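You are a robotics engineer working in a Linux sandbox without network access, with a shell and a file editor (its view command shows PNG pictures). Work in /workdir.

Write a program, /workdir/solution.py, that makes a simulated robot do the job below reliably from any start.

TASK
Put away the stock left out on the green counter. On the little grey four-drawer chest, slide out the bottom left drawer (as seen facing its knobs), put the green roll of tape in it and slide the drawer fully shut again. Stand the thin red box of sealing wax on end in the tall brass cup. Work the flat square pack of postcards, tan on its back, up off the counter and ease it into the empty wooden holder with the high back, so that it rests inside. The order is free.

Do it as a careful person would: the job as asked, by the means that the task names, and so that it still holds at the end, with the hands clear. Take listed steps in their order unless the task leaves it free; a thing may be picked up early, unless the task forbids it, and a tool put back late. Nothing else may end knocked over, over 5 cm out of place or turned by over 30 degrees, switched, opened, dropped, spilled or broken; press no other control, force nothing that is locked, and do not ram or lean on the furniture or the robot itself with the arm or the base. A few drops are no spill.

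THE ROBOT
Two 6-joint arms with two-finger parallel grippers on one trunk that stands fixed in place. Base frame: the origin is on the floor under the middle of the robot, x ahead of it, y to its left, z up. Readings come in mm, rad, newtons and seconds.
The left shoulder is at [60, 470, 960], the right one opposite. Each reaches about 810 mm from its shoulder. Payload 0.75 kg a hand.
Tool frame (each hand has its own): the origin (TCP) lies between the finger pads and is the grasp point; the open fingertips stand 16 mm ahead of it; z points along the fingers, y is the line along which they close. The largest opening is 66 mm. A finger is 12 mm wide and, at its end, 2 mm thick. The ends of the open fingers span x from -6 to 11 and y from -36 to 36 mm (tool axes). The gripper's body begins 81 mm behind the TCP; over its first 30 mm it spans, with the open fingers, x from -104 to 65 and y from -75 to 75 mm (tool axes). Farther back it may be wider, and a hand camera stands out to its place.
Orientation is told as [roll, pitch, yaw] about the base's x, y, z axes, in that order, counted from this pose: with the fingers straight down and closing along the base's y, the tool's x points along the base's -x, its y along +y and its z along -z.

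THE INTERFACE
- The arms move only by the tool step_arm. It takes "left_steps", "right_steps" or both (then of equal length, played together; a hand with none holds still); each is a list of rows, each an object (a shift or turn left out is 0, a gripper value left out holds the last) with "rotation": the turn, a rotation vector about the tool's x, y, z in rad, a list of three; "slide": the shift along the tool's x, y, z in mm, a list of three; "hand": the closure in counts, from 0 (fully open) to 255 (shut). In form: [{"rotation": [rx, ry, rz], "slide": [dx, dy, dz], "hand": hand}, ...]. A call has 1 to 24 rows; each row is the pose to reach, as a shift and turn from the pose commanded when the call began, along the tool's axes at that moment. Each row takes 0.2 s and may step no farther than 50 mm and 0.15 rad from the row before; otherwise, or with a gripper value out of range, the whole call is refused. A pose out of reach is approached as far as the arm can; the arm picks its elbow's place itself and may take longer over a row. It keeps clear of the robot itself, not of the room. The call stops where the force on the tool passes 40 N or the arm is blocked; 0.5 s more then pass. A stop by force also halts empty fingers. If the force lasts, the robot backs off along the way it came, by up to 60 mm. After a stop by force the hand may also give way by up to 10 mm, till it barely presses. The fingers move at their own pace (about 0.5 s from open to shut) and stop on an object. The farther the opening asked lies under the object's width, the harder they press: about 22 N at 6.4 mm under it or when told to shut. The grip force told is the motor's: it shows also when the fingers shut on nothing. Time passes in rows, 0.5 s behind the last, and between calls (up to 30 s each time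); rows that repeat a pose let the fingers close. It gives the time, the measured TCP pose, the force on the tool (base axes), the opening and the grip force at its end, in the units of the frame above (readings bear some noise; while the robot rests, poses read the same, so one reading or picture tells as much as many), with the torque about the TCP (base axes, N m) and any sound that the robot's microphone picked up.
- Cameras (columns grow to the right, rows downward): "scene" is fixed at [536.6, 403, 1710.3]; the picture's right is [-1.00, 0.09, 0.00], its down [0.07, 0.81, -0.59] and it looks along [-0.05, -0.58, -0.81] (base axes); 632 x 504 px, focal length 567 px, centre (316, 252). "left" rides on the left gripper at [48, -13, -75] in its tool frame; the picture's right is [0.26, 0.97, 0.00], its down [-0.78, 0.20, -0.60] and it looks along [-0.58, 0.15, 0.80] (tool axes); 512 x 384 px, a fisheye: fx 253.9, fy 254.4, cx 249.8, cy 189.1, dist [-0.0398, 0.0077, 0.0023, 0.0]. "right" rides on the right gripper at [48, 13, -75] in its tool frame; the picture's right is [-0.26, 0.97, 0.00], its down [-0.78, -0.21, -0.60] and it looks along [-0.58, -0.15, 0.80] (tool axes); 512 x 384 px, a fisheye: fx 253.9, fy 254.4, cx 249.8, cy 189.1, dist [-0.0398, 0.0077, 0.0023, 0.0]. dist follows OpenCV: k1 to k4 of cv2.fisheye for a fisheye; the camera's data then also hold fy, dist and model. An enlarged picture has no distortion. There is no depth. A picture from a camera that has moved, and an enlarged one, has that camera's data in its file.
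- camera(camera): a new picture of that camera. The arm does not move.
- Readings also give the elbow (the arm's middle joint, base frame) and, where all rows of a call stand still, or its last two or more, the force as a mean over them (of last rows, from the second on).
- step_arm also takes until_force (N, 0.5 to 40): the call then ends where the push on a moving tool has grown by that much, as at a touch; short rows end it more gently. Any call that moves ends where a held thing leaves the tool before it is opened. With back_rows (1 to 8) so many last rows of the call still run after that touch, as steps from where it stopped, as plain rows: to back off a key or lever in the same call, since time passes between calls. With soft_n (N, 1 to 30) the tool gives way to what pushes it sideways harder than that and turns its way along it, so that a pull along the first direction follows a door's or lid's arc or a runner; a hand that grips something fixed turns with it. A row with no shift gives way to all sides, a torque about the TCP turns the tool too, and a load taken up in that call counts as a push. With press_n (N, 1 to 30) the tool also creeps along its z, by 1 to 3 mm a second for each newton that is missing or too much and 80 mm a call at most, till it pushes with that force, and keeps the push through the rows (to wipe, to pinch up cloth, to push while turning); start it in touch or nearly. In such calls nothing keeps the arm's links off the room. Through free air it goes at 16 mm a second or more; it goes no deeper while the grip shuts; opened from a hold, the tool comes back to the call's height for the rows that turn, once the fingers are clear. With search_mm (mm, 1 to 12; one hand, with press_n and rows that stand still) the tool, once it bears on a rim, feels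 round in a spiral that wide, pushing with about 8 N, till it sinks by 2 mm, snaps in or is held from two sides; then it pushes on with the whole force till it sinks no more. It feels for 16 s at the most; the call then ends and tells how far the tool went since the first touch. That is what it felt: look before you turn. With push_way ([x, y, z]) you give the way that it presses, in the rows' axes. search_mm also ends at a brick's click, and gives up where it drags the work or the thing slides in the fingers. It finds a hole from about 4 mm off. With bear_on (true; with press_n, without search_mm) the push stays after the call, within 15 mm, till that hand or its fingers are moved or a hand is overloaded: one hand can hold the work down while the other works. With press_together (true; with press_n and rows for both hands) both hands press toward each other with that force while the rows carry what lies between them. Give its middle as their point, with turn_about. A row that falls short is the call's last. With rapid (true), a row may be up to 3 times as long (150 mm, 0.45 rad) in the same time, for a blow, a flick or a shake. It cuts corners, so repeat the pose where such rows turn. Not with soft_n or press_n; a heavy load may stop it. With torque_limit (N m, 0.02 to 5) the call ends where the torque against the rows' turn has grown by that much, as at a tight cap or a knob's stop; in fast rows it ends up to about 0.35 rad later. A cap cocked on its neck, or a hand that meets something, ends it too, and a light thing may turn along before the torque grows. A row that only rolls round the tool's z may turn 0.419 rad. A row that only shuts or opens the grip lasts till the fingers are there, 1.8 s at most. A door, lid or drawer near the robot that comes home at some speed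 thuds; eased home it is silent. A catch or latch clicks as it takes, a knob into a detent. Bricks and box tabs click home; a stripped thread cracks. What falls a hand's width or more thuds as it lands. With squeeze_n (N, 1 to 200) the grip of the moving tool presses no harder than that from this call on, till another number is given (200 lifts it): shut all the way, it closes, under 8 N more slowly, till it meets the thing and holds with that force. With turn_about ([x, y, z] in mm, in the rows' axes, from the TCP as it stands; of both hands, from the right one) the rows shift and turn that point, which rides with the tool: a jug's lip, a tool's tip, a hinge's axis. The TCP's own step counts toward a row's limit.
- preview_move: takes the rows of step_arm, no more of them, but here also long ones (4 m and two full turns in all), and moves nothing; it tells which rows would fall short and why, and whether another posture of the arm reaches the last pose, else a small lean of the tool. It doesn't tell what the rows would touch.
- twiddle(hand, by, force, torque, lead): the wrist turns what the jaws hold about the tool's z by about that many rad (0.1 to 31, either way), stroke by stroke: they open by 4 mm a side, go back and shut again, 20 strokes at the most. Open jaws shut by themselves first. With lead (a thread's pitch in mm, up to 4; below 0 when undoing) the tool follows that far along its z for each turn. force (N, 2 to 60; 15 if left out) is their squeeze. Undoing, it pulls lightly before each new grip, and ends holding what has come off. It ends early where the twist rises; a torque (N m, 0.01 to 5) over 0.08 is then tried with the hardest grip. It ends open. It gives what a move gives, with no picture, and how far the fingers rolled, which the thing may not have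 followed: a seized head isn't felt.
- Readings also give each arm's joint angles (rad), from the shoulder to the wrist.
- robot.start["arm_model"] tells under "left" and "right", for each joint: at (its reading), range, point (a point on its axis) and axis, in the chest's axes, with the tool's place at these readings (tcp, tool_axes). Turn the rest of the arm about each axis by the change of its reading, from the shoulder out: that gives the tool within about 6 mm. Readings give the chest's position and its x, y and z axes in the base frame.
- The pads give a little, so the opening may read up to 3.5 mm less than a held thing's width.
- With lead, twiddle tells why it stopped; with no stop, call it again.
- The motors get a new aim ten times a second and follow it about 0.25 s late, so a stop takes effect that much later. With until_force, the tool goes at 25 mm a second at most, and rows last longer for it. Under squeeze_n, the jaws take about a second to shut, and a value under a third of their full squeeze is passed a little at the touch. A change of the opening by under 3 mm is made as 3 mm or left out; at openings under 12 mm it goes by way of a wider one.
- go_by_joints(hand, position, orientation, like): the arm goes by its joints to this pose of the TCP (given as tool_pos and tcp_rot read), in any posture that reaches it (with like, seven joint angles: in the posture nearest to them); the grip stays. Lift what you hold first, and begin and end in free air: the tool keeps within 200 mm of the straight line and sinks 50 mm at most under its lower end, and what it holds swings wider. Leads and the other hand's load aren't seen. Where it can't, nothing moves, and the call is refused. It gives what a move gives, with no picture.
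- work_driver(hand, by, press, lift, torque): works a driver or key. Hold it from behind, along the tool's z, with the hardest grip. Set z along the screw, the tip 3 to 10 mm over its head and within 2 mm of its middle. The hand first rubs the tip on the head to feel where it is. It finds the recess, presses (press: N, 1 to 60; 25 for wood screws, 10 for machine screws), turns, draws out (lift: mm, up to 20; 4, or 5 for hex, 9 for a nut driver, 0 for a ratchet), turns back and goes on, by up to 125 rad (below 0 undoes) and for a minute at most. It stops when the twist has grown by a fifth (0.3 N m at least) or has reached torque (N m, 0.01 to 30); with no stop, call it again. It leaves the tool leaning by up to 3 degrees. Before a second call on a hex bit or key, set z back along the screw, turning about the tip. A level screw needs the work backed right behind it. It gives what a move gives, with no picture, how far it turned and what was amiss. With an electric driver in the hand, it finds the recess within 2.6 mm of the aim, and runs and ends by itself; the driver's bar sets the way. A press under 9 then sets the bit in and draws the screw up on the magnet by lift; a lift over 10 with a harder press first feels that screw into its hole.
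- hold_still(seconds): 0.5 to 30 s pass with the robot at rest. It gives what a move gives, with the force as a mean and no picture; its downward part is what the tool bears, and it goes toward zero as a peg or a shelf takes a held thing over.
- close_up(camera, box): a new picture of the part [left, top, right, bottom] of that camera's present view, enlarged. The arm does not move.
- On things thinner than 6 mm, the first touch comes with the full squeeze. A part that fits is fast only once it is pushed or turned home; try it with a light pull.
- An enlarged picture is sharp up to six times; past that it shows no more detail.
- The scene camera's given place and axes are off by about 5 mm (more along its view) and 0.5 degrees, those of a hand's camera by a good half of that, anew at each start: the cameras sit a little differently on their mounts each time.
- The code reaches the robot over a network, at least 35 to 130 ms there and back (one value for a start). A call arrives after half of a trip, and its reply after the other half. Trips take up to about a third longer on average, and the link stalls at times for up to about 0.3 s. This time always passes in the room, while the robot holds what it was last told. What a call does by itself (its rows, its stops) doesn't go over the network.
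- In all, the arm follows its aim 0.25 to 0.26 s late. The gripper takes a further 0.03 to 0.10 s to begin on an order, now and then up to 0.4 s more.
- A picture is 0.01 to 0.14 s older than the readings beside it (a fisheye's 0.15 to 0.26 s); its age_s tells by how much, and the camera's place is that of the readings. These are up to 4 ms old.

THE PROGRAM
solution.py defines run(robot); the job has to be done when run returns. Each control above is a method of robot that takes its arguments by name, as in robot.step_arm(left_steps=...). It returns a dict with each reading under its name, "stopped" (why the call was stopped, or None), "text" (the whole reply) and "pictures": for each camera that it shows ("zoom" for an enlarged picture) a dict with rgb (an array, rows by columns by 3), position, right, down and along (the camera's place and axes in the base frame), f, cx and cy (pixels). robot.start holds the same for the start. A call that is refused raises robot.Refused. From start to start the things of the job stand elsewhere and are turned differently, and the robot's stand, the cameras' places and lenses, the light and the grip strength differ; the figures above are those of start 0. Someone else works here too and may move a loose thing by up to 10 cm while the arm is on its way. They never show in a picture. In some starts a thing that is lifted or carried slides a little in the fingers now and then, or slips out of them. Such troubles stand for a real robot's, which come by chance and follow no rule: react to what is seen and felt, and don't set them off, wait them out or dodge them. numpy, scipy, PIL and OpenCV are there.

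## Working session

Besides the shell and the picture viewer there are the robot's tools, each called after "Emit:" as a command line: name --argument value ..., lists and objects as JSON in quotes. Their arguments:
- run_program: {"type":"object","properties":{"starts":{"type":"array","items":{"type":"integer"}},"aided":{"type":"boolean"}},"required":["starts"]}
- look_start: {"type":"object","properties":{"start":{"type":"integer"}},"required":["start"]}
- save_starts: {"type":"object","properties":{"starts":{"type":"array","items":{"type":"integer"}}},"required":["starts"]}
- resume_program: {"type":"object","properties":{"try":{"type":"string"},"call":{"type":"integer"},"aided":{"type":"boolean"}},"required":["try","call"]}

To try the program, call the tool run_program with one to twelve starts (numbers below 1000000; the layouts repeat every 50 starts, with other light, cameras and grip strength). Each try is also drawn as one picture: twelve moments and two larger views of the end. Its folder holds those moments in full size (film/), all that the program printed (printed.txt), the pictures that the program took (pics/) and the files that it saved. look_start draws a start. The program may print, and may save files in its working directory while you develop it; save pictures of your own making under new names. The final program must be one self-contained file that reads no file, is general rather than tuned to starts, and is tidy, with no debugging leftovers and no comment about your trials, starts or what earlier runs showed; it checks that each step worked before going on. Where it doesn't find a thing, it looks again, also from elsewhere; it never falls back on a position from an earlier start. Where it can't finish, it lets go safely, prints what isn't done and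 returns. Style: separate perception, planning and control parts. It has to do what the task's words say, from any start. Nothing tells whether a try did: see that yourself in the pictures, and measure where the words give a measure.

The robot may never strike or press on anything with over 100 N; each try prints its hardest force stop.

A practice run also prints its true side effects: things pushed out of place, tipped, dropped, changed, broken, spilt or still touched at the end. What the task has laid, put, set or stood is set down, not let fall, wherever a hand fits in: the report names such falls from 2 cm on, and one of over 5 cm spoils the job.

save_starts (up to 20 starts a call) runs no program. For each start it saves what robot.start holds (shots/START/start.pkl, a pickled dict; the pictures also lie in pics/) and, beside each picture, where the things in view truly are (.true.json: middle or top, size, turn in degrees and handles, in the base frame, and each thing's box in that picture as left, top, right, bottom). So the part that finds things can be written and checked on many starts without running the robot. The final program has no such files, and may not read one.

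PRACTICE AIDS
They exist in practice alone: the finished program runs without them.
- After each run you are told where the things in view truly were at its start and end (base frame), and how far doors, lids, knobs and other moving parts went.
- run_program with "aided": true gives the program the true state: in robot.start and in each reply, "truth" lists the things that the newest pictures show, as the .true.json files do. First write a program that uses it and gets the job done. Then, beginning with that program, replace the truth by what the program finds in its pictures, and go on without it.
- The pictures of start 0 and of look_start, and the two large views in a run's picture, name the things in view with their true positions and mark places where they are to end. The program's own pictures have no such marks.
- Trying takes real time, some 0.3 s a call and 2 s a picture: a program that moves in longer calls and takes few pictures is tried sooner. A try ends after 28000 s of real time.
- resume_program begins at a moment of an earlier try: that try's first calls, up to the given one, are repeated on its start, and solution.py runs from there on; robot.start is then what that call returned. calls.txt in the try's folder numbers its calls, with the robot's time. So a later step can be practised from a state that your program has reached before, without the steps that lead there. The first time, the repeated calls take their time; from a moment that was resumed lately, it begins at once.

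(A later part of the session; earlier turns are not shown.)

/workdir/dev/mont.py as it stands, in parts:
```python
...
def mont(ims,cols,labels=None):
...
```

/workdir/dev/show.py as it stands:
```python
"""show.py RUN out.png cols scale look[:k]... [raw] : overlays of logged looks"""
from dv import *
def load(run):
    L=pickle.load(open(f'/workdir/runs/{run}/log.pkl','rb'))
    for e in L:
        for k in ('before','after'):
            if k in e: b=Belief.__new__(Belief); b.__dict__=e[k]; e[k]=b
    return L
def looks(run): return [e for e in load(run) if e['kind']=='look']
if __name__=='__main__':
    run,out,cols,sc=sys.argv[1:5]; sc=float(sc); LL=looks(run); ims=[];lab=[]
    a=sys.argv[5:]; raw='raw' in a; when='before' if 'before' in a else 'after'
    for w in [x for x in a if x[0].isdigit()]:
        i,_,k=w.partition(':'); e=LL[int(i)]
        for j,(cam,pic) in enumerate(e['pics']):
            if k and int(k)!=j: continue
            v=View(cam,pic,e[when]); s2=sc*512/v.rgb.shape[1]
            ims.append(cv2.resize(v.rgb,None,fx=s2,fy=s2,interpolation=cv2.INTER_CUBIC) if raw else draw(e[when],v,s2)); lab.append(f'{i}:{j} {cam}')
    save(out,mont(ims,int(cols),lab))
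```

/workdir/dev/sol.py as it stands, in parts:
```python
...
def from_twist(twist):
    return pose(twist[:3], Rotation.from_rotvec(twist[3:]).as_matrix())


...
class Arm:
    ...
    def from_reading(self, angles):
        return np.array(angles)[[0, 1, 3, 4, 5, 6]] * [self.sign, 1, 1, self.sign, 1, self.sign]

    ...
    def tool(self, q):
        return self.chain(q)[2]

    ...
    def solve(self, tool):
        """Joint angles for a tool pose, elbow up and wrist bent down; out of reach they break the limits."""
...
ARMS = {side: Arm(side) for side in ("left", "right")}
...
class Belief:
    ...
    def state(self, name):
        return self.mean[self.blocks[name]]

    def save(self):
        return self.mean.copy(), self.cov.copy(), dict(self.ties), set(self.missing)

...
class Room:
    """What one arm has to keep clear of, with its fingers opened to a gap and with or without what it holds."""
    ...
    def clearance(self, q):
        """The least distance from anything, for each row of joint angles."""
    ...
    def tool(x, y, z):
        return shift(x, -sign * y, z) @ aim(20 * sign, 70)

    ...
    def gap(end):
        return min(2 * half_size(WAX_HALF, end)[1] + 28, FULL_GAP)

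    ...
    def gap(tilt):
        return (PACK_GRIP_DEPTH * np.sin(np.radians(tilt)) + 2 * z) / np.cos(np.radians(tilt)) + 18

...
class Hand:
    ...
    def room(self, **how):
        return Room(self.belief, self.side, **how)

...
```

Emit:
run_program --starts '[0,1,2,3,4,5]' --aided true

```text
start 0: the program ran to its end; ended at 298 s after 166 calls; force stops 0; side effects: none; picture: runs/012_start0/film.png
truly, at the start (base frame, mm): third small drawer middle [647.0, -32.0, 888.0], slid to 0.0 (shut 0.0, open 50.0); washi tape roll middle [402.0, 2.0, 867.0], turned -132.0 degrees; third small drawer tray top [647.0, -32.0, 868.0], turned -90.0 degrees; sealing wax box middle [466.0, 113.0, 883.0], turned -99.0 degrees; brass cup top [709.0, 109.0, 864.0], turned 98.0 degrees; postcard pack middle [362.0, -209.0, 863.0], turned -90.0 degrees; postcard box top [631.0, -246.0, 865.0], turned -29.0 degrees; second small drawer middle [647.0, -108.0, 953.0], slid to 0.0 (shut 0.0, open 50.0); first small drawer middle [647.0, -32.0, 953.0], slid to 0.0 (shut 0.0, open 50.0); small drawer chest middle [650.0, -70.0, 927.0], turned -90.0 degrees; postcard box middle [631.0, -246.0, 901.0], turned -29.0 degrees; fourth small drawer middle [647.0, -108.0, 888.0], slid to 0.0 (shut 0.0, open 50.0); add key middle [593.0, 347.0, 965.0], slid to -0.0 (shut 0.0, open 3.0)
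truly, at the end (base frame, mm): third small drawer middle [649.0, -30.0, 888.0], slid to -0.0 (shut 0.0, open 50.0); washi tape roll middle [660.0, -38.0, 890.0], turned 81.0 degrees; sealing wax box middle [708.0, 110.0, 918.0], turned 61.0 degrees; brass cup top [709.0, 109.0, 864.0], turned 98.0 degrees; postcard pack middle [645.0, -216.0, 915.0], turned -28.0 degrees; postcard box top [631.0, -246.0, 865.0], turned -29.0 degrees; cash key middle [551.0, 347.0, 965.0], slid to -0.0 (shut 0.0, open 3.0); zero key middle [509.0, 470.0, 965.0], slid to -0.0 (shut 0.0, open 3.0); three key middle [551.0, 392.0, 965.0], slid to -0.0 (shut 0.0, open 3.0); two key middle [551.0, 431.0, 965.0], slid to -0.0 (shut 0.0, open 3.0); one key middle [551.0, 470.0, 965.0], slid to -0.0 (shut 0.0, open 3.0); five key middle [593.0, 431.0, 965.0], slid to -0.0 (shut 0.0, open 3.0); cash drawer middle [533.0, 469.0, 889.0], slid to 0.0 (shut 0.0, open 170.0); four key middle [593.0, 470.0, 965.0], slid to -0.0 (shut 0.0, open 3.0); postcard box middle [631.0, -246.0, 901.0], turned -29.0 degrees; cash register middle [600.0, 470.0, 960.0], turned -90.0 degrees
truly, parts that move: third small drawer slides from 0 (shut) to 50 (open) mm: 0 at the start, 0 to 50 on the way, -0 at the end; second small drawer slides from 0 (shut) to 50 (open) mm: 0 at the start, 0 to 0 on the way, 0 at the end; first small drawer slides from 0 (shut) to 50 (open) mm: 0 at the start, 0 to 0.1 on the way, 0.1 at the end; fourth small drawer slides from 0 (shut) to 50 (open) mm: 0 at the start, 0 to 0 on the way, 0 at the end; add key slides from 0 (shut) to 3 (open) mm: -0 at the start, -0 to -0 on the way, -0 at the end; clear key slides from 0 (shut) to 3 (open) mm: -0 at the start, -0 to -0 on the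 way, -0 at the end; two key slides from 0 (shut) to 3 (open) mm: -0 at the start, -0 to -0 on the way, -0 at the end; zero key slides from 0 (shut) to 3 (open) mm: -0 at the start, -0 to -0 on the way, -0 at the end

start 1: the program ran to its end; ended at 108 s after 59 calls; force stops 0; side effects: none; picture: runs/012_start1/film.png
truly, at the start (base frame, mm): third small drawer middle [547.0, -32.0, 888.0], slid to 0.0 (shut 0.0, open 50.0); washi tape roll middle [261.0, 10.0, 867.0], turned -54.0 degrees; third small drawer tray top [547.0, -32.0, 868.0], turned -90.0 degrees; sealing wax box middle [358.0, 168.0, 883.0], turned -177.0 degrees; postcard pack middle [262.0, -209.0, 863.0], turned -90.0 degrees; postcard box top [500.0, -239.0, 865.0], turned 18.0 degrees; first small drawer middle [547.0, -32.0, 953.0], slid to 0.0 (shut 0.0, open 50.0); brass cup middle [536.0, 139.0, 910.0], turned 126.0 degrees; cash key middle [451.0, 347.0, 965.0], slid to -0.0 (shut 0.0, open 3.0); second small drawer middle [547.0, -108.0, 953.0], slid to 0.0 (shut 0.0, open 50.0); small drawer chest middle [550.0, -70.0, 927.0], turned -90.0 degrees; add key middle [493.0, 347.0, 965.0], slid to -0.0 (shut 0.0, open 3.0); postcard box middle [500.0, -239.0, 901.0], turned 18.0 degrees; three key middle [451.0, 392.0, 965.0], slid to -0.0 (shut 0.0, open 3.0); fourth small drawer middle [547.0, -108.0, 888.0], slid to 0.0 (shut 0.0, open 50.0); clear key middle [535.0, 347.0, 965.0], slid to -0.0 (shut 0.0, open 3.0)
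truly, at the end (base frame, mm): third small drawer middle [497.0, -33.0, 888.0], slid to 49.5 (shut 0.0, open 50.0); washi tape roll middle [304.0, 91.0, 867.0], turned -53.0 degrees; third small drawer tray top [497.0, -33.0, 868.0], turned -90.0 degrees; sealing wax box middle [538.0, 141.0, 918.0], turned -66.0 degrees; brass cup top [536.0, 139.0, 864.0], turned 126.0 degrees; postcard pack middle [262.0, -209.0, 863.0], turned -90.0 degrees; postcard box top [500.0, -239.0, 865.0], turned 18.0 degrees; first small drawer middle [546.0, -33.0, 953.0], slid to 0.0 (shut 0.0, open 50.0); brass cup middle [536.0, 139.0, 910.0], turned 126.0 degrees; small drawer chest middle [550.0, -71.0, 927.0], turned -90.0 degrees; fourth small drawer middle [547.0, -109.0, 888.0], slid to 0.0 (shut 0.0, open 50.0); second small drawer middle [547.0, -109.0, 953.0], slid to 0.0 (shut 0.0, open 50.0); postcard box middle [500.0, -239.0, 901.0], turned 18.0 degrees; cash key middle [451.0, 347.0, 965.0], slid to -0.0 (shut 0.0, open 3.0); desk lamp middle [501.0, -510.0, 1088.0], turned -90.0 degrees; spray bottle trigger middle [643.0, -250.0, 1085.0], turned to -0.0 degrees (shut 0.0, open 20.0)
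truly, parts that move: third small drawer slides from 0 (shut) to 50 (open) mm: 0 at the start, 0 to 49.5 on the way, 49.5 at the end; first small drawer slides from 0 (shut) to 50 (open) mm: 0 at the start, 0 to 0 on the way, 0 at the end; cash key slides from 0 (shut) to 3 (open) mm: -0 at the start, -0 to -0 on the way, -0 at the end; second small drawer slides from 0 (shut) to 50 (open) mm: 0 at the start, 0 to 0 on the way, 0 at the end; add key slides from 0 (shut) to 3 (open) mm: -0 at the start, -0 to -0 on the way, -0 at the end; three key slides from 0 (shut) to 3 (open) mm: -0 at the start, -0 to -0 on the way, -0 at the end; fourth small drawer slides from 0 (shut) to 50 (open) mm: 0 at the start, 0 to 0 on the way, 0 at the end; clear key slides from 0 (shut) to 3 (open) mm: -0 at the start, -0 to -0 on the way, -0 at the end
SETBACK the tape has moved
the tape in the shut drawer: the tape has moved
Traceback (most recent call last):
  File "solution.py", line 1594, in work
    chores[name]()
    ~~~~~~~~~~~~^^
  File "solution.py", line 1847, in f
    r = old(s, *a, **k)
  File "solution.py", line 1624, in stow_tape
    giver = self.pick("tape", plan_tape_grasp(self.belief, ["left"]))
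  File "solution.py", line 1847, in f
    r = old(s, *a, **k)
  File "solution.py", line 1684, in pick
    hand = self.take(name, grasp)
  File "solution.py", line 1847, in f
    r = old(s, *a, **k)
  File "solution.py", line 1690, in take
    hand = self.reach(name, grasp)
  File "solution.py", line 1847, in f
    r = old(s, *a, **k)
  File "solution.py", line 1705, in reach
    self.insist(name, planned)
    ~~~~~~~~~~~^^^^^^^^^^^^^^^
  File "solution.py", line 1847, in f
    r = old(s, *a, **k)
  File "solution.py", line 1753, in insist
    raise Setback(f"the {name} has moved")
<run_path>.Setback: the tape has moved

During handling of the above exception, another exception occurred:

Traceback (most recent call last):
  File "solution.py", line 1856, in run
    try: fn(_Rec(robot))
         ~~^^^^^^^^^^^^^
  File "solution.py", line 1778, in run
    for name in job.work({"the wax in the cup": job.stow_wax, "the tape in the shut drawer": job.stow_tape,
                ~~~~~~~~^^^^^^^^^^^^^^^^^^^^^^^^^^^^^^^^^^^^^^^^^^^^^^^^^^^^^^^^^^^^^^^^^^^^^^^^^^^^^^^^^^^
  File "solution.py", line 1847, in f
    r = old(s, *a, **k)
  File "solution.py", line 1598, in work
    self.recover()
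    ~~~~~~~~~~~~^^
  File "solution.py", line 1847, in f
    r = old(s, *a, **k)
  File "solution.py", line 1773, in recover
    raise RuntimeError("stop")
RuntimeError: stop

start 2: the program ran to its end; ended at 118 s after 67 calls; force stops 0; side effects: none; picture: runs/012_start2/film.png
truly, at the start (base frame, mm): third small drawer middle [597.0, -32.0, 888.0], slid to 0.0 (shut 0.0, open 50.0); washi tape roll middle [347.0, 11.0, 867.0], turned -131.0 degrees; third small drawer tray top [597.0, -32.0, 868.0], turned -90.0 degrees; sealing wax box middle [349.0, 186.0, 883.0], turned -84.0 degrees; brass cup top [574.0, 230.0, 864.0], turned 77.0 degrees; postcard pack middle [312.0, -209.0, 863.0], turned -90.0 degrees; postcard box top [572.0, -332.0, 865.0], turned 177.0 degrees; cash key middle [501.0, 347.0, 965.0], slid to -0.0 (shut 0.0, open 3.0); second small drawer middle [597.0, -108.0, 953.0], slid to 0.0 (shut 0.0, open 50.0); first small drawer middle [597.0, -32.0, 953.0], slid to 0.0 (shut 0.0, open 50.0); add key middle [543.0, 347.0, 965.0], slid to -0.0 (shut 0.0, open 3.0); brass cup middle [574.0, 230.0, 910.0], turned 77.0 degrees; three key middle [501.0, 392.0, 965.0], slid to -0.0 (shut 0.0, open 3.0); small drawer chest middle [600.0, -70.0, 927.0], turned -90.0 degrees; fourth small drawer middle [597.0, -108.0, 888.0], slid to 0.0 (shut 0.0, open 50.0); clear key middle [585.0, 347.0, 965.0], slid to -0.0 (shut 0.0, open 3.0)
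truly, at the end (base frame, mm): third small drawer middle [549.0, -34.0, 888.0], slid to 50.0 (shut 0.0, open 50.0); washi tape roll middle [403.0, 50.0, 867.0], turned -126.0 degrees; third small drawer tray top [550.0, -34.0, 868.0], turned -90.0 degrees; sealing wax box middle [580.0, 228.0, 918.0], turned 70.0 degrees; brass cup top [574.0, 230.0, 864.0], turned 77.0 degrees; postcard pack middle [312.0, -209.0, 863.0], turned -90.0 degrees; postcard box top [572.0, -332.0, 865.0], turned 177.0 degrees; first small drawer middle [599.0, -34.0, 953.0], slid to 0.0 (shut 0.0, open 50.0); small drawer chest middle [602.0, -72.0, 927.0], turned -90.0 degrees; brass cup middle [574.0, 230.0, 910.0], turned 77.0 degrees; second small drawer middle [599.0, -110.0, 953.0], slid to 0.2 (shut 0.0, open 50.0); fourth small drawer middle [599.0, -110.0, 888.0], slid to 0.0 (shut 0.0, open 50.0); cash key middle [501.0, 347.0, 965.0], slid to -0.0 (shut 0.0, open 3.0); add key middle [543.0, 347.0, 965.0], slid to -0.0 (shut 0.0, open 3.0); postcard box middle [572.0, -332.0, 901.0], turned 177.0 degrees; clear key middle [585.0, 347.0, 965.0], slid to -0.0 (shut 0.0, open 3.0)
truly, parts that move: third small drawer slides from 0 (shut) to 50 (open) mm: 0 at the start, 0 to 50 on the way, 50 at the end; cash key slides from 0 (shut) to 3 (open) mm: -0 at the start, -0 to -0 on the way, -0 at the end; second small drawer slides from 0 (shut) to 50 (open) mm: 0 at the start, 0 to 0.2 on the way, 0.2 at the end; first small drawer slides from 0 (shut) to 50 (open) mm: 0 at the start, 0 to 0 on the way, 0 at the end; add key slides from 0 (shut) to 3 (open) mm: -0 at the start, -0 to -0 on the way, -0 at the end; three key slides from 0 (shut) to 3 (open) mm: -0 at the start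, -0 to -0 on the way, -0 at the end; fourth small drawer slides from 0 (shut) to 50 (open) mm: 0 at the start, 0 to 0 on the way, 0 at the end; clear key slides from 0 (shut) to 3 (open) mm: -0 at the start, -0 to -0 on the way, -0 at the end
SETBACK the tape has moved
the tape in the shut drawer: the tape has moved
Traceback (most recent call last):
  File "solution.py", line 1594, in work
    chores[name]()
    ~~~~~~~~~~~~^^
  File "solution.py", line 1847, in f
    r = old(s, *a, **k)
  File "solution.py", line 1624, in stow_tape
    giver = self.pick("tape", plan_tape_grasp(self.belief, ["left"]))
  File "solution.py", line 1847, in f
    r = old(s, *a, **k)
  File "solution.py", line 1684, in pick
    hand = self.take(name, grasp)
  File "solution.py", line 1847, in f
    r = old(s, *a, **k)
  File "solution.py", line 1690, in take
    hand = self.reach(name, grasp)
  File "solution.py", line 1847, in f
    r = old(s, *a, **k)
  File "solution.py", line 1705, in reach
    self.insist(name, planned)
    ~~~~~~~~~~~^^^^^^^^^^^^^^^
  File "solution.py", line 1847, in f
    r = old(s, *a, **k)
  File "solution.py", line 1753, in insist
    raise Setback(f"the {name} has moved")
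<run_path>.Setback: the tape has moved

During handling of the above exception, another exception occurred:

Traceback (most recent call last):
  File "solution.py", line 1856, in run
    try: fn(_Rec(robot))
         ~~^^^^^^^^^^^^^
  File "solution.py", line 1778, in run
    for name in job.work({"the wax in the cup": job.stow_wax, "the tape in the shut drawer": job.stow_tape,
                ~~~~~~~~^^^^^^^^^^^^^^^^^^^^^^^^^^^^^^^^^^^^^^^^^^^^^^^^^^^^^^^^^^^^^^^^^^^^^^^^^^^^^^^^^^^
  File "solution.py", line 1847, in f
    r = old(s, *a, **k)
  File "solution.py", line 1598, in work
    self.recover()
    ~~~~~~~~~~~~^^
  File "solution.py", line 1847, in f
    r = old(s, *a, **k)
  File "solution.py", line 1773, in recover
    raise RuntimeError("stop")
RuntimeError: stop

start 3: the program ran to its end; ended at 285 s after 150 calls; force stops 1, the hardest at 40 N; side effects: none; picture: runs/012_start3/film.png
truly, at the start (base frame, mm): third small drawer middle [547.0, 18.0, 888.0], slid to 0.0 (shut 0.0, open 50.0); washi tape roll middle [339.0, 34.0, 867.0], turned 161.0 degrees; third small drawer tray top [547.0, 18.0, 868.0], turned -90.0 degrees; sealing wax box middle [267.0, 185.0, 883.0], turned 33.0 degrees; postcard pack middle [262.0, -159.0, 863.0], turned -90.0 degrees; postcard box top [409.0, -221.0, 865.0], turned -92.0 degrees; postcard box middle [409.0, -221.0, 901.0], turned -92.0 degrees; second small drawer middle [547.0, -58.0, 953.0], slid to 0.0 (shut 0.0, open 50.0); first small drawer middle [547.0, 18.0, 953.0], slid to 0.0 (shut 0.0, open 50.0); small drawer chest middle [550.0, -20.0, 927.0], turned -90.0 degrees; fourth small drawer middle [547.0, -58.0, 888.0], slid to 0.0 (shut 0.0, open 50.0); cash key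 middle [451.0, 397.0, 965.0], slid to -0.0 (shut 0.0, open 3.0); spray bottle trigger middle [643.0, -200.0, 1085.0], turned to -0.0 degrees (shut 0.0, open 20.0); brass cup middle [585.0, 143.0, 910.0], turned 97.0 degrees; add key middle [493.0, 397.0, 965.0], slid to -0.0 (shut 0.0, open 3.0); three key middle [451.0, 442.0, 965.0], slid to -0.0 (shut 0.0, open 3.0)
truly, at the end (base frame, mm): third small drawer middle [546.0, 18.0, 888.0], slid to -0.0 (shut 0.0, open 50.0); washi tape roll middle [555.0, 11.0, 890.0], turned -84.0 degrees; third small drawer tray top [547.0, 18.0, 868.0], turned -89.0 degrees; sealing wax box middle [584.0, 145.0, 918.0], turned -124.0 degrees; postcard pack middle [262.0, -159.0, 863.0], turned -90.0 degrees; postcard box top [409.0, -221.0, 865.0], turned -92.0 degrees; desk lamp cord middle [740.0, -346.0, 887.0]; desk lamp plug middle [788.0, -300.0, 1010.0], turned -90.0 degrees; spray bottle middle [680.0, -200.0, 995.0], turned 0.0 degrees; desk lamp middle [501.0, -460.0, 1088.0], turned -90.0 degrees; spray bottle trigger middle [643.0, -200.0, 1085.0], turned to -0.0 degrees (shut 0.0, open 20.0); cash key middle [451.0, 397.0, 965.0], slid to -0.0 (shut 0.0, open 3.0); ball of twine middle [710.0, -90.0, 895.0], turned -90.0 degrees; three key middle [451.0, 442.0, 965.0], slid to -0.0 (shut 0.0, open 3.0); add key middle [493.0, 397.0, 965.0], slid to -0.0 (shut 0.0, open 3.0); postcard box middle [409.0, -221.0, 901.0], turned -92.0 degrees
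truly, parts that move: third small drawer slides from 0 (shut) to 50 (open) mm: 0 at the start, 0 to 50 on the way, -0 at the end; second small drawer slides from 0 (shut) to 50 (open) mm: 0 at the start, 0 to 0 on the way, 0 at the end; first small drawer slides from 0 (shut) to 50 (open) mm: 0 at the start, 0 to 0.2 on the way, 0.2 at the end; fourth small drawer slides from 0 (shut) to 50 (open) mm: 0 at the start, 0 to 0 on the way, 0 at the end; cash key slides from 0 (shut) to 3 (open) mm: -0 at the start, -0 to -0 on the way, -0 at the end; spray bottle trigger turns from 0 (shut) to 20 (open) degrees: -0 at the start, -0 to -0 on the way, -0 at the end; add key slides from 0 (shut) to 3 (open) mm: -0 at the start, -0 to -0 on the way, -0 at the end; three key slides from 0 (shut) to 3 (open) mm: -0 at the start, -0 to -0 on the way, -0 at the end
nd): the force on the tool passed its limit at 40 N (the readings are from after the stop); the commanded pose is now the measured one
Traceback (most recent call last):
  File "solution.py", line 1594, in work
    chores[name]()
    ~~~~~~~~~~~~^^
  File "solution.py", line 1847, in f
    r = old(s, *a, **k)
  File "solution.py", line 1646, in stow_pack
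    hand = self.reach("pack", grasp, (35, 14))
  File "solution.py", line 1847, in f
    r = old(s, *a, **k)
  File "solution.py", line 1701, in reach
    hand.travel(backed(planned @ grasp.grip, stops[0]))
    ~~~~~~~~~~~^^^^^^^^^^^^^^^^^^^^^^^^^^^^^^^^^^^^^^^^
  File "solution.py", line 1478, in travel
    self._follow(joint_line(room.route(room.joints(tool)), 40), gently=False)
    ~~~~~~~~~~~~^^^^^^^^^^^^^^^^^^^^^^^^^^^^^^^^^^^^^^^^^^^^^^^^^^^^^^^^^^^^^
  File "solution.py", line 1831, in _fo
    try: _follow(s, path, gently, learn)
         ~~~~~~~^^^^^^^^^^^^^^^^^^^^^^^^
  File "solution.py", line 1528, in _follow
    self._drive(commands[1:])
    ~~~~~~~~~~~^^^^^^^^^^^^^^
  File "solution.py", line 1541, in _drive
    self._call([{"slide": twist[:3].tolist(), "rotation": twist[3:].tolist()} for twist in twists])
    ~~~~~~~~~~^^^^^^^^^^^^^^^^^^^^^^^^^^^^^^^^^^^^^^^^^^^^^^^^^^^^^^^^^^^^^^^^^^^^^^^^^^^^^^^^^^^^^
  File "solution.py", line 1548, in _call
    raise Setback(f"the {self.side} arm was stopped: {stopped}")
<run_path>.Setback: the right arm was stopped: stopped in row 13 (right hand): the force on the tool passed its limit at 40 N (the readings are from after the stop); the commanded pose is now the measured one

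During handling of the above exception, another exception occurred:

Traceback (most recent call last):
  File "solution.py", line 1856, in run
    try: fn(_Rec(robot))
         ~~^^^^^^^^^^^^^
  File "solution.py", line 1778, in run
    for name in job.work({"the wax in the cup": job.stow_wax, "the tape in the shut drawer": job.stow_tape,
                ~~~~~~~~^^^^^^^^^^^^^^^^^^^^^^^^^^^^^^^^^^^^^^^^^^^^^^^^^^^^^^^^^^^^^^^^^^^^^^^^^^^^^^^^^^^
  File "solution.py", line 1847, in f
    r = old(s, *a, **k)
  File "solution.py", line 1598, in work
    self.recover()
    ~~~~~~~~~~~~^^
  File "solution.py", line 1847, in f
    r = old(s, *a, **k)
  File "solution.py", line 1773, in recover
    raise RuntimeError("stop")
RuntimeError: stop

start 4: the program ran to its end; ended at 294 s after 155 calls; force stops 0; side effects: none; picture: runs/012_start4/film.png
truly, at the start (base frame, mm): third small drawer middle [547.0, -32.0, 888.0], slid to 0.0 (shut 0.0, open 50.0); washi tape roll middle [360.0, 148.0, 867.0], turned 43.0 degrees; sealing wax box middle [276.0, 68.0, 883.0], turned 140.0 degrees; postcard pack middle [262.0, -209.0, 863.0], turned -90.0 degrees; postcard box top [434.0, -231.0, 865.0], turned -79.0 degrees; postcard box middle [434.0, -231.0, 901.0], turned -79.0 degrees; second small drawer middle [547.0, -108.0, 953.0], slid to 0.0 (shut 0.0, open 50.0); brass cup middle [519.0, 82.0, 910.0], turned -100.0 degrees; first small drawer middle [547.0, -32.0, 953.0], slid to 0.0 (shut 0.0, open 50.0); cash key middle [451.0, 347.0, 965.0], slid to -0.0 (shut 0.0, open 3.0); small drawer chest middle [550.0, -70.0, 927.0], turned -90.0 degrees; spray bottle trigger middle [643.0, -250.0, 1085.0], turned to -0.0 degrees (shut 0.0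, open 20.0); fourth small drawer middle [547.0, -108.0, 888.0], slid to 0.0 (shut 0.0, open 50.0); six key middle [493.0, 392.0, 965.0], slid to -0.0 (shut 0.0, open 3.0); spray bottle middle [680.0, -250.0, 995.0], turned 0.0 degrees; zero key middle [409.0, 470.0, 965.0], slid to -0.0 (shut 0.0, open 3.0)
truly, at the end (base frame, mm): third small drawer middle [547.0, -32.0, 888.0], slid to -0.0 (shut 0.0, open 50.0); washi tape roll middle [549.0, -43.0, 890.0], turned -147.0 degrees; third small drawer tray top [548.0, -32.0, 868.0], turned -90.0 degrees; sealing wax box middle [519.0, 82.0, 918.0], turned 62.0 degrees; postcard pack middle [467.0, -225.0, 916.0], turned 101.0 degrees; postcard box top [434.0, -231.0, 865.0], turned -79.0 degrees; cash key middle [451.0, 347.0, 965.0], slid to -0.0 (shut 0.0, open 3.0); three key middle [451.0, 392.0, 965.0], slid to -0.0 (shut 0.0, open 3.0); zero key middle [409.0, 470.0, 965.0], slid to -0.0 (shut 0.0, open 3.0); two key middle [451.0, 431.0, 965.0], slid to -0.0 (shut 0.0, open 3.0); add key middle [493.0, 347.0, 965.0], slid to -0.0 (shut 0.0, open 3.0); postcard box middle [434.0, -231.0, 901.0], turned -79.0 degrees; six key middle [493.0, 392.0, 965.0], slid to -0.0 (shut 0.0, open 3.0); one key middle [451.0, 470.0, 965.0], slid to -0.0 (shut 0.0, open 3.0); five key middle [493.0, 431.0, 965.0], slid to -0.0 (shut 0.0, open 3.0); clear key middle [535.0, 347.0, 965.0], slid to -0.0 (shut 0.0, open 3.0)
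truly, parts that move: third small drawer slides from 0 (shut) to 50 (open) mm: 0 at the start, 0 to 50 on the way, -0 at the end; second small drawer slides from 0 (shut) to 50 (open) mm: 0 at the start, 0 to 0 on the way, 0 at the end; first small drawer slides from 0 (shut) to 50 (open) mm: 0 at the start, 0 to 0 on the way, 0 at the end; cash key slides from 0 (shut) to 3 (open) mm: -0 at the start, -0 to -0 on the way, -0 at the end; spray bottle trigger turns from 0 (shut) to 20 (open) degrees: -0 at the start, -0 to -0 on the way, -0 at the end; fourth small drawer slides from 0 (shut) to 50 (open) mm: 0 at the start, 0 to 0 on the way, 0 at the end; six key slides from 0 (shut) to 3 (open) mm: -0 at the start, -0 to -0 on the way, -0 at the end; zero key slides from 0 (shut) to 3 (open) mm: -0 at the start, -0 to -0 on the way, -0 at the end

start 5: the program ran to its end; ended at 267 s after 137 calls; force stops 0; side effects: postcard pack is still touched; picture: runs/012_start5/film.png
truly, at the start (base frame, mm): third small drawer middle [597.0, -32.0, 888.0], slid to 0.0 (shut 0.0, open 50.0); washi tape roll middle [306.0, 28.0, 867.0], turned 118.0 degrees; third small drawer tray top [597.0, -32.0, 868.0], turned -90.0 degrees; sealing wax box middle [342.0, 153.0, 883.0], turned 173.0 degrees; postcard pack middle [312.0, -209.0, 863.0], turned -90.0 degrees; postcard box top [470.0, -275.0, 865.0], turned -106.0 degrees; postcard box middle [470.0, -275.0, 901.0], turned -106.0 degrees; second small drawer middle [597.0, -108.0, 953.0], slid to 0.0 (shut 0.0, open 50.0); cash key middle [501.0, 347.0, 965.0], slid to -0.0 (shut 0.0, open 3.0); first small drawer middle [597.0, -32.0, 953.0], slid to 0.0 (shut 0.0, open 50.0); brass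 cup middle [548.0, 236.0, 910.0], turned 27.0 degrees; small drawer chest middle [600.0, -70.0, 927.0], turned -90.0 degrees; add key middle [543.0, 347.0, 965.0], slid to -0.0 (shut 0.0, open 3.0); fourth small drawer middle [597.0, -108.0, 888.0], slid to 0.0 (shut 0.0, open 50.0); three key middle [501.0, 392.0, 965.0], slid to -0.0 (shut 0.0, open 3.0); six key middle [543.0, 392.0, 965.0], slid to -0.0 (shut 0.0, open 3.0)
truly, at the end (base frame, mm): third small drawer middle [600.0, -32.0, 888.0], slid to 0.0 (shut 0.0, open 50.0); washi tape roll middle [603.0, -41.0, 890.0], turned 93.0 degrees; third small drawer tray top [600.0, -32.0, 868.0], turned -91.0 degrees; sealing wax box middle [547.0, 235.0, 918.0], turned -52.0 degrees; postcard pack middle [538.0, -298.0, 1016.0], turned 76.0 degrees; postcard box top [470.0, -275.0, 865.0], turned -106.0 degrees; spray bottle trigger middle [693.0, -250.0, 1085.0], turned to -0.0 degrees (shut 0.0, open 20.0); postcard box middle [470.0, -275.0, 901.0], turned -106.0 degrees; second small drawer middle [599.0, -108.0, 953.0], slid to 0.1 (shut 0.0, open 50.0); spray bottle middle [730.0, -250.0, 995.0], turned 0.0 degrees; desk lamp middle [551.0, -510.0, 1088.0], turned -90.0 degrees; fourth small drawer middle [599.0, -108.0, 888.0], slid to 0.0 (shut 0.0, open 50.0); small drawer chest middle [603.0, -70.0, 927.0], turned -91.0 degrees; cash key middle [501.0, 347.0, 965.0], slid to -0.0 (shut 0.0, open 3.0); first small drawer middle [600.0, -32.0, 953.0], slid to 0.0 (shut 0.0, open 50.0); three key middle [501.0, 392.0, 965.0], slid to -0.0 (shut 0.0, open 3.0)
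truly, parts that move: third small drawer slides from 0 (shut) to 50 (open) mm: 0 at the start, 0 to 50 on the way, 0 at the end; second small drawer slides from 0 (shut) to 50 (open) mm: 0 at the start, 0 to 0.1 on the way, 0.1 at the end; cash key slides from 0 (shut) to 3 (open) mm: -0 at the start, -0 to -0 on the way, -0 at the end; first small drawer slides from 0 (shut) to 50 (open) mm: 0 at the start, 0 to 0 on the way, 0 at the end; add key slides from 0 (shut) to 3 (open) mm: -0 at the start, -0 to -0 on the way, -0 at the end; fourth small drawer slides from 0 (shut) to 50 (open) mm: 0 at the start, 0 to 0 on the way, 0 at the end; three key slides from 0 (shut) to 3 (open) mm: -0 at the start, -0 to -0 on the way, -0 at the end; six key slides from 0 (shut) to 3 (open) mm: -0 at the start, -0 to -0 on the way, -0 at the end
SETBACK the holder has moved
the postcards in the holder: the holder has moved
Traceback (most recent call last):
  File "solution.py", line 1594, in work
    chores[name]()
    ~~~~~~~~~~~~^^
  File "solution.py", line 1847, in f
    r = old(s, *a, **k)
  File "solution.py", line 1655, in stow_pack
    self.lower(hand, "holder", lambda: plan_pack_setting(belief, hand.side)[0])
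    ~~~~~~~~~~^^^^^^^^^^^^^^^^^^^^^^^^^^^^^^^^^^^^^^^^^^^^^^^^^^^^^^^^^^^^^^^^^
  File "solution.py", line 1847, in f
    r = old(s, *a, **k)
  File "solution.py", line 1715, in lower
    self.insist(target, planned)
    ~~~~~~~~~~~^^^^^^^^^^^^^^^^^
  File "solution.py", line 1847, in f
    r = old(s, *a, **k)
  File "solution.py", line 1753, in insist
    raise Setback(f"the {name} has moved")
<run_path>.Setback: the holder has moved

During handling of the above exception, another exception occurred:

Traceback (most recent call last):
  File "solution.py", line 1856, in run
    try: fn(_Rec(robot))
         ~~^^^^^^^^^^^^^
  File "solution.py", line 1778, in run
    for name in job.work({"the wax in the cup": job.stow_wax, "the tape in the shut drawer": job.stow_tape,
                ~~~~~~~~^^^^^^^^^^^^^^^^^^^^^^^^^^^^^^^^^^^^^^^^^^^^^^^^^^^^^^^^^^^^^^^^^^^^^^^^^^^^^^^^^^^
  File "solution.py", line 1847, in f
    r = old(s, *a, **k)
  File "solution.py", line 1598, in work
    self.recover()
    ~~~~~~~~~~~~^^
  File "solution.py", line 1847, in f
    r = old(s, *a, **k)
  File "solution.py", line 1773, in recover
    raise RuntimeError("stop")
RuntimeError: stop
```

```bash
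cd /workdir/dev; tail -60 ../runs/012_start3/out.txt | grep -B12 -m1 '^Traceback' | cut -c1-200; cat > /tmp/d2.py <<'E'
from show import *
L=load('012_start3'); C=[e for e in L if e['kind']=='call']
for e in C[-3:]:
    print(e['n'],e['call'],len(e['kw'].get('right_steps',[])),e['r']['text'][:900] if e['r']['stopped'] else '')
    print(ARMS['right'].from_reading(e['r']['right_joint angles']))
e=[e for e in C if e['r']['stopped']][0]; prev=[c for c in C if c['n']<e['n'] and 'right_joint angles' in c['r']][-1]
T=ARMS['right'].tool(ARMS['right'].from_reading(prev['r']['right_joint angles']))
b=[x for x in L if x['kind']=='look'][-1]['after']; b.gap['right']=34; room=Room(b,'right')
for i,r in enumerate(e['kw']['right_steps']):
    P=T@from_twist(np.r_[r['slide'],r['rotation']]); q=ARMS['right'].solve(P); print(i+1,P[:3,3],q,room.clearance(q[None]+b.state('right joints')))
E
./py /tmp/d2.py
```

```text
== rest left (call 146)
PLAN take the pack: 104 ['right', -90, 90, 13, 8, 11, 9] 2.9s
== reach pack right  (call 146)
== open 27.45798719757098 (call 146)
   gap 26.3
  ! 149 step_arm stopped in row 13 (right hand): the force on the tool passed its limit at 40 N (the readings are from after the stop); the commanded pose is now the measured one []
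SETBACK the right arm was stopped: stopped in row 13 (right hand): the force on the tool passed its limit at 40 N (the readings are from after the stop); the commanded pose is now the measured one
  r 150 rows 36 to [ 674.5 -396.2  872.1] err [ 5.  33.4 65. ] q [ 68.8 -82.8 -25.3  72.   26.3  40.1] F [-2. -1. -1.] gap 26.3 
== recover (call 150)
Traceback (most recent call last):
148 step_arm 24 
[ 0.7   0.29  1.6  -1.71  1.1   1.7 ]
149 step_arm 13 clock: 284.0
left_tool_pos: [253.3, 295.4, 1094.2]
left_tcp_rot: [0.007, -0.339, -0.333]
left_ft_force: [0.2, -0.4, 0.9]
left_wrist_torque: [0.01, 0.01, -0.03]
left_opening: 65.9
left_grip_force: 0.0
left_joint angles: [0.869, -0.517, 0.0, 1.979, -0.18, 1.391, 0.543]
left_elbow: [-2.1, 544.0, 1249.9]
right_tool_pos: [676.5, -336.7, 935.9]
right_tcp_rot: [-1.564, -0.159, 1.686]
right_ft_force: [2.5, -0.1, 1.1]
right_wrist_torque: [-0.11, 0.94, 0.1]
right_opening: 26.3
right_grip_force: 0.1
right_joint angles: [0.258, 0.661, 0.0, 1.745, -2.948, 0.84, 1.6]
right_elbow: [283.9, -411.1, 1160.2]
right joints allow a turn about the tool's z of: [1.396, -4.538]
chest position: [-0.1, 0.1, 960.1]
chest axes: [[1.0, 0.0, 0.0001], [0.0, 1.0, -0.0001], [-0.0001, 0.0001, 1.0]]
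stops so far: 1, the hardest at 40 N
stopped in row 13 (right hand): the force on the tool passed its limit at 40 N (the read
[ 0.26  0.66  1.75 -2.95  0.84  1.6 ]
150 go_by_joints 0 
[ 0.26  0.66  1.75 -2.95  0.84  1.6 ]
1 [ 584.05 -268.83 1112.74] [ 0.68  0.33  1.61 -1.77  1.08  1.69] [30.]
2 [ 594.7  -269.65 1097.  ] [ 0.66  0.37  1.62 -1.82  1.06  1.68] [30.]
3 [ 609.45 -277.41 1085.08] [ 0.62  0.41  1.63 -1.93  1.04  1.67] [30.]
4 [ 623.06 -284.91 1070.92] [ 0.58  0.45  1.65 -2.04  1.02  1.66] [29.55]
5 [ 635.44 -292.34 1054.43] [ 0.53  0.48  1.66 -2.15  1.    1.64] [29.89]
6 [ 646.43 -299.92 1035.55] [ 0.49  0.52  1.68 -2.26  0.97  1.63] [19.77]
7 [ 655.84 -307.84 1014.32] [ 0.45  0.56  1.69 -2.37  0.95  1.62] [4.85]
8 [ 663.48 -316.26  990.84] [ 0.41  0.59  1.71 -2.48  0.93  1.61] [-8.82]
9 [ 669.1  -325.3   965.27] [ 0.36  0.63  1.72 -2.59  0.91  1.6 ] [-6.96]
10 [ 672.47 -335.05  937.83] [ 0.32  0.67  1.73 -2.7   0.88  1.59] [-14.28]
11 [ 673.38 -345.52  908.8 ] [ 0.28  0.7   1.75 -2.81  0.86  1.57] [-33.89]
12 [ 671.6  -356.71  878.48] [ 0.24  0.74  1.76 -2.92  0.84  1.56] [-58.37]
13 [ 666.97 -368.54  847.25] [ 0.19  0.78  1.78 -3.03  0.81  1.55] [-82.5]
```

View /workdir/runs/012_start3/film.png

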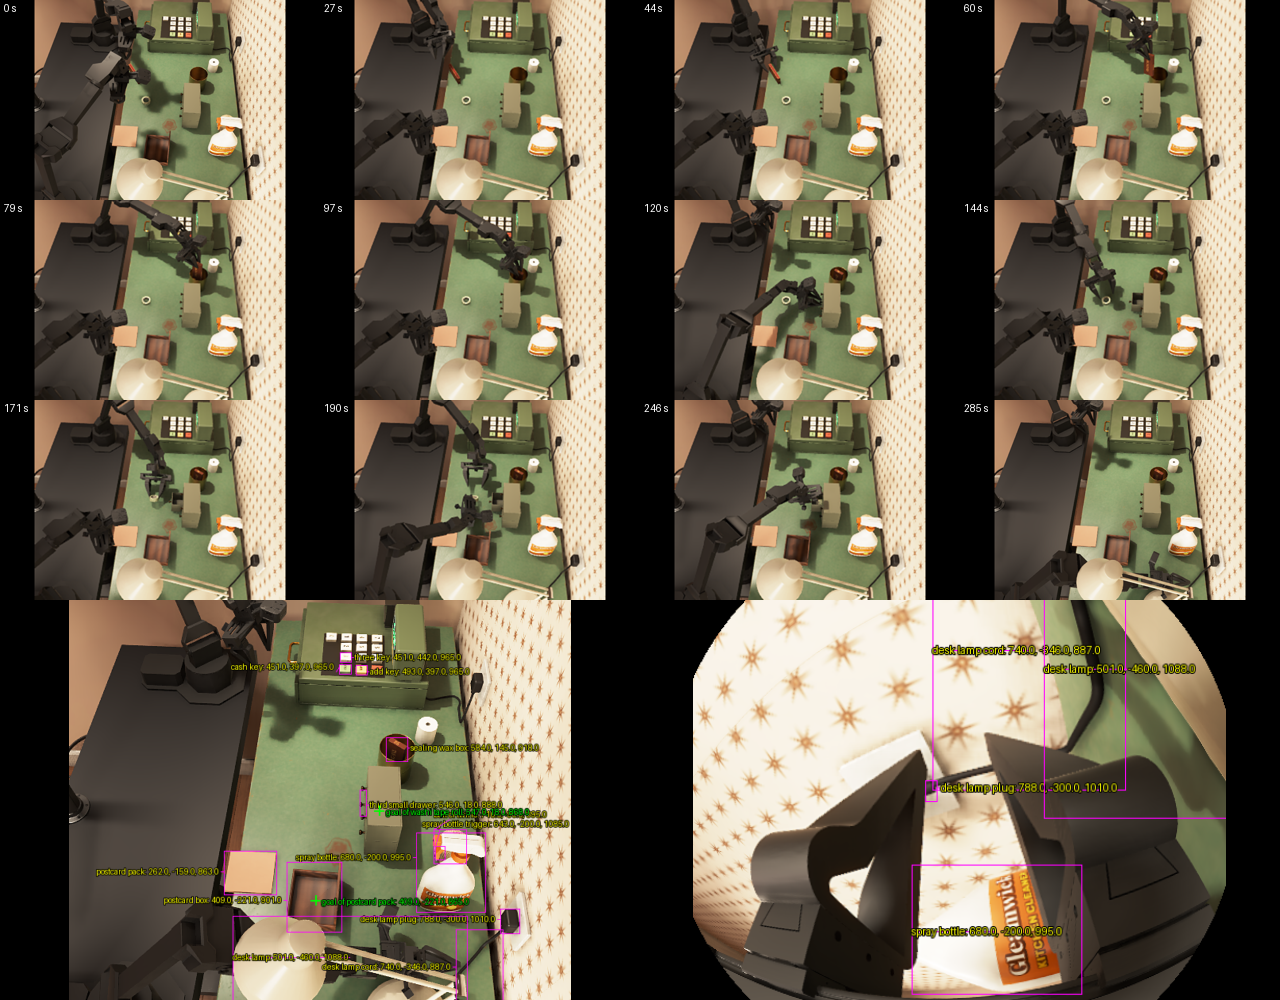

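```bash
cd /workdir/dev; grep -n "^look" ../runs/012_start3/out.txt | grep "'pack'" | cut -c1-210 | head -12; N=$(grep "^look" ../runs/012_start3/out.txt | grep "pa\[[0-9]\{3\}" | head -1 | cut -d' ' -f2); echo $N; ./py show.py 012_start3 /tmp/a.png 2 1.2 $N
```

```text
1:look 0 call 0 take_in ['scene'] 7.1s {'chest': 0.48, 'holder': 0.26, 'cup': 0.13, 'pack': 0.54, 'wax': 0.0, 'tape': 0.37}  ch[-4,0,0] ho[-4,-1,0] pa[-4,-1,0] cu[-3,2,0] ta[-5,0,0]
3:look 2 call 0 take_in ['scene', 'left', 'right'] 16.4s {'chest': 0.91, 'holder': 0.6, 'cup': 0.34, 'pack': 1.69, 'wax': 0.71, 'tape': 0.91}  ch[0,1,1] ho[-1,1,0] pa[-1,2,1] wa[-1,2,0] cu[-1,1,0] ta[-1,2,1]
140:look 23 call 89 take_in ['left'] 1.5s {'pack': 0.14}  ch[2,-1,1] ho[1,-2,0] pa[490,-250,1] wa[2,0,1] cu[2,-1,0] ta[1,0,1]
23
```

View /tmp/a.png

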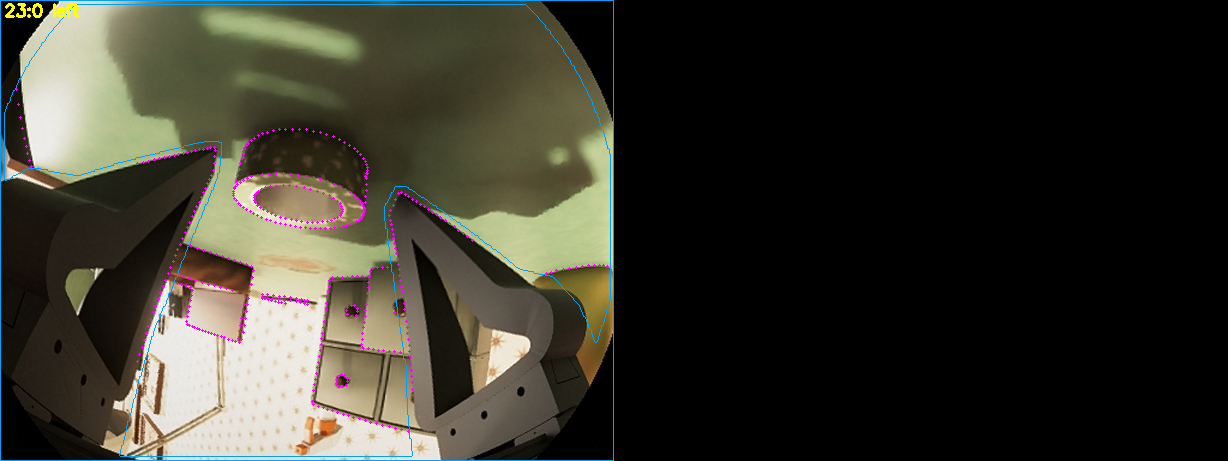

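```bash
cd /workdir/dev; for s in 1 2 5; do echo "-- $s"; grep -B7 -m1 '^SETBACK' ../runs/012_start$s/out.txt | sed 's/ q \[[^]]*\]//; s/  */ /g' | cut -c1-190; done; grep -h "^look 2 " ../runs/012_start*/out.txt | cut -c1-230; grep -h "locate" ../runs/012_start*/out.txt | grep -o "('[a-z]*', [0-9]*, [-0-9.]*, '[^']*'" | sed 's/  */ /g; s/ 1\. \]//' | tr '\n' ';' | cut -c1-3800
```

```text
-- 1
 gap 65.9
 l 55 rows 12 to [242.8 47.9 929.3] err [-0.1 1.2 1.2] F [ 1. -2. 7.] gap 65.9 
look 21 call 57 take_in ['left', 'scene'] 1.7s {'tape': 0.46} ch[-1,5,1] ho[0,3,0] pa[-1,1,1] wa[-3,5,0] cu[-3,6,0] ta[-10,-11,0]
== insist tape (call 57)
 l 58 rows 7 to [250.5 28.5 899.1] err [-0.7 -0.8 1.5] F [-5. 12. 3.] gap 65.9 
look 22 call 59 take_in ['left'] 0.7s {'tape': 0.16} ch[-1,5,1] ho[0,3,0] pa[-1,1,1] wa[-3,5,0] cu[-3,6,0] ta[59,-628,1]
== insist tape (call 59)
SETBACK the tape has moved
-- 2
== take tape left (call 63)
== reach tape left (call 63)
== open 66.0 (call 63)
 gap 65.9
 l 65 rows 13 to [325.4 45.7 929.2] err [-1.3 1.1 -5.3] F [-9. 13. 1.] gap 65.9 
look 21 call 67 take_in ['left', 'scene'] 2.1s {'tape': 0.16} ch[1,3,2] ho[0,0,0] pa[-2,2,1] wa[-5,5,3] cu[1,5,0] ta[141,-590,0]
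== insist tape (call 67)
SETBACK the tape has moved
-- 5
== lower right holder (call 133)
PLAN stand the pack in the holder: 116 [90, 12, 12] 0.4s
 r 135 rows 24 to [ 528.4 -298.6 1066.4] err [-0.9 -2. -1.9] F [-20. -8. -11.] gap 6.4 
== check_load right (call 135)
look 48 call 137 take_in ['right', 'scene'] 1.4s {'holder': -0.36} {'holder', 'tape'} ch[1,-2,1] pa[0,-2,0] wa[3,0,1] cu[3,2,0]
look 49 call 137 locate ['right', 'scene'] 0.1s ('pack', 1, 0.3, '[ 0.4 0.1 49.9 1. ]') {'holder', 'tape'} ch[1,-2,1] pa[0,-2,1] wa[3,0,1] cu[3,2,0]
== insist holder (call 137)
SETBACK the holder has moved
look 2 call 0 take_in ['scene', 'left', 'right'] 27.2s {'chest': 0.74, 'holder': 0.35, 'cup': 0.3, 'pack': 1.55, 'wax': 0.64, 'tape': 1.01}  ch[6,5,1] ho[7,8,0] pa[7,4,1] wa[4,4,0] ta[5,4,1]
look 2 call 0 take_in ['scene', 'left', 'right'] 28.7s {'chest': 0.81, 'holder': 0.49, 'cup': 0.48, 'pack': 1.38, 'wax': 1.01, 'tape': 1.17}  ch[-2,4,1] ho[-2,3,0] pa[-2,2,1] wa[-5,4,0] cu[-3,5,0] ta[-4,3,1]
look 2 call 0 take_in ['scene', 'left', 'right'] 29.2s {'chest': 0.75, 'holder': 0.46, 'cup': 0.46, 'pack': 1.58, 'wax': 1.17, 'tape': 0.83}  ch[-1,1,1] pa[-3,2,1] wa[-3,2,1] cu[-1,3,0] ta[-3,2,1]
look 2 call 0 take_in ['scene', 'left', 'right'] 16.4s {'chest': 0.91, 'holder': 0.6, 'cup': 0.34, 'pack': 1.69, 'wax': 0.71, 'tape': 0.91}  ch[0,1,1] ho[-1,1,0] pa[-1,2,1] wa[-1,2,0] cu[-1,1,0] ta[-1,2,1]
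look 2 call 0 take_in ['scene', 'left', 'right'] 19.7s {'chest': 0.62, 'holder': 0.63, 'cup': 0.49, 'pack': 1.35, 'wax': 1.08, 'tape': 1.15}  ch[1,8,1] ho[1,7,1] pa[0,6,2] wa[-2,7,2] cu[0,8,0] ta[-3,8,3]
look 2 call 0 take_in ['scene', 'left', 'right'] 29.0s {'chest': 0.71, 'holder': 0.14, 'cup': 0.59, 'pack': 1.46, 'wax': 1.13, 'tape': 0.98}  ch[3,3,1] ho[-3,0,0] pa[2,2,1] wa[3,4,0] cu[4,5,0] ta[2,4,1]
('wax', 1, 0.33, '[33.9 0.1 41.1';('wax', 1, 0.34, '[33.3 -0. 40.4';('wax', 1, 0.22, '[711.7 115.2 920.2';('drawer', 1, 0.65, '[-86.4 38.1 0.1';('tape', 1, 0.36, '[ 2.1 -0.1 12.4';('tape', 1, 0.39, '[ 2.3 0. 12.3';('tape', 1, 0.29, '[ 1.8 -0.7 27.1';('tape', 1, 0.12, '[ 4. -0.8 24.7';('tape', 9, 0.13, '[ 3.9 -0.6 24.5';('drawer', 1, 0.34, '[-37.1 38.1 -0.';('pack', 1, 0.44, '[20.6 -0.2 36.8';('pack', 1, 0.31, '[20.9 0. 36.7';('pack', 1, 0.14, '[ 655.6 -213. 914.5';('wax', 1, 0.23, '[44.2 0.4 25.5';('wax', 1, 0.44, '[42.2 0.2 25.5';('wax', 1, 0.4, '[533.6 143.3 918.9';('drawer', 1, 0.55, '[-85.7 38.2 0.';('wax', 1, 0.46, '[20.5 0.7 49.3';('wax', 1, 0.17, '[22.7 0.6 46.8';('wax', 1, 0.25, '[575.2 232.5 920.8';('drawer', 1, 0.45, '[-86.4 38. 0.';('wax', 1, 0.64, '[25.6 -0.4 34.8';('wax', 1, 0.56, '[25.2 -0.1 35.1';('wax', 1, 0.46, '[585.1 144.4 918.8';('drawer', 1, 0.54, '[-86.4 38. -0.2';('tape', 1, 0.39, '[ 1.5 0.3 13.1';('tape', 1, 0.4, '[ 1.7 0.6 13.2';('tape', 1, 0.31, '[ 2.7 0.2 25.7';('tape', 1, 0.27, '[ 2.7 0.1 25.8';('drawer', 1, 0.32, '[-36.9 38.1 0.';('wax', 1, 0.23, '[-21. 0. 41.4';('wax', 1, 0.48, '[-19.9 -0.2 41.5';('wax', 1, 0.35, '[515.3 90.5 920.8';('drawer', 1, 0.44, '[-85.3 38. 0.';('tape', 1, 0.42, '[ 3.7 -0.3 12.1';('tape', 1, 0.54, '[ 3.8 0.1 12.6';('tape', 1, 0.49, '[ 4.5 -0. 22.7';('tape', 1, 0.42, '[ 4.7 0.6 21.9';('drawer', 1, 0.18, '[-35.8 38. -0.1';('pack',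 1, 0.57, '[-0.5 -0.5 50.5';('pack', 1, 0.53, '[-0.6 -0.2 49.8';('pack', 1, 0.88, '[ 463.9 -223.5 916.7';('wax', 1, 0.25, '[36.2 0.6 32.8';('wax', 1, 0.39, '[36.6 0.4 32.7';('wax', 1, 0.41, '[551.5 237.8 919.3';('drawer', 1, 0.5, '[-86.1 38.1 -0.';('tape', 1, 0.4, '[ 3.1 -0.4 12.3';('tape', 1, 0.51, '[ 3.2 -0.2 12.6';('tape', 1, 0.26, '[ 2.6 -0.3 23.3';('tape', 1, 0.2, '[ 3.2 0.1 21.';('drawer', 1, 0.27, '[-37.3 38.2 -0.';('pack', 1, 0.66, '[ 1.3 -0.2 50.9';('pack', 1, 0.3, '[ 0.4 0.1 49.9';
```

```bash
cd /workdir/dev; cat > /tmp/d3.py <<'E'
from show import *
ims=[];lab=[]
for r in ['011_start8','012_start0','012_start3','012_start4','012_start5']:
    LL=looks(r)
    e=[e for e in LL if 'tape' in e['stowed']][0]
    for cam,pic in e['pics']:
        im=np.asarray(pic['rgb']); ims.append(cv2.resize(im,(400,300),interpolation=cv2.INTER_AREA)); lab.append(f'{r[4:]} {cam}')
save('/tmp/a.png',mont(ims,4,lab))
E
./py /tmp/d3.py
```

```text
(no output)
```

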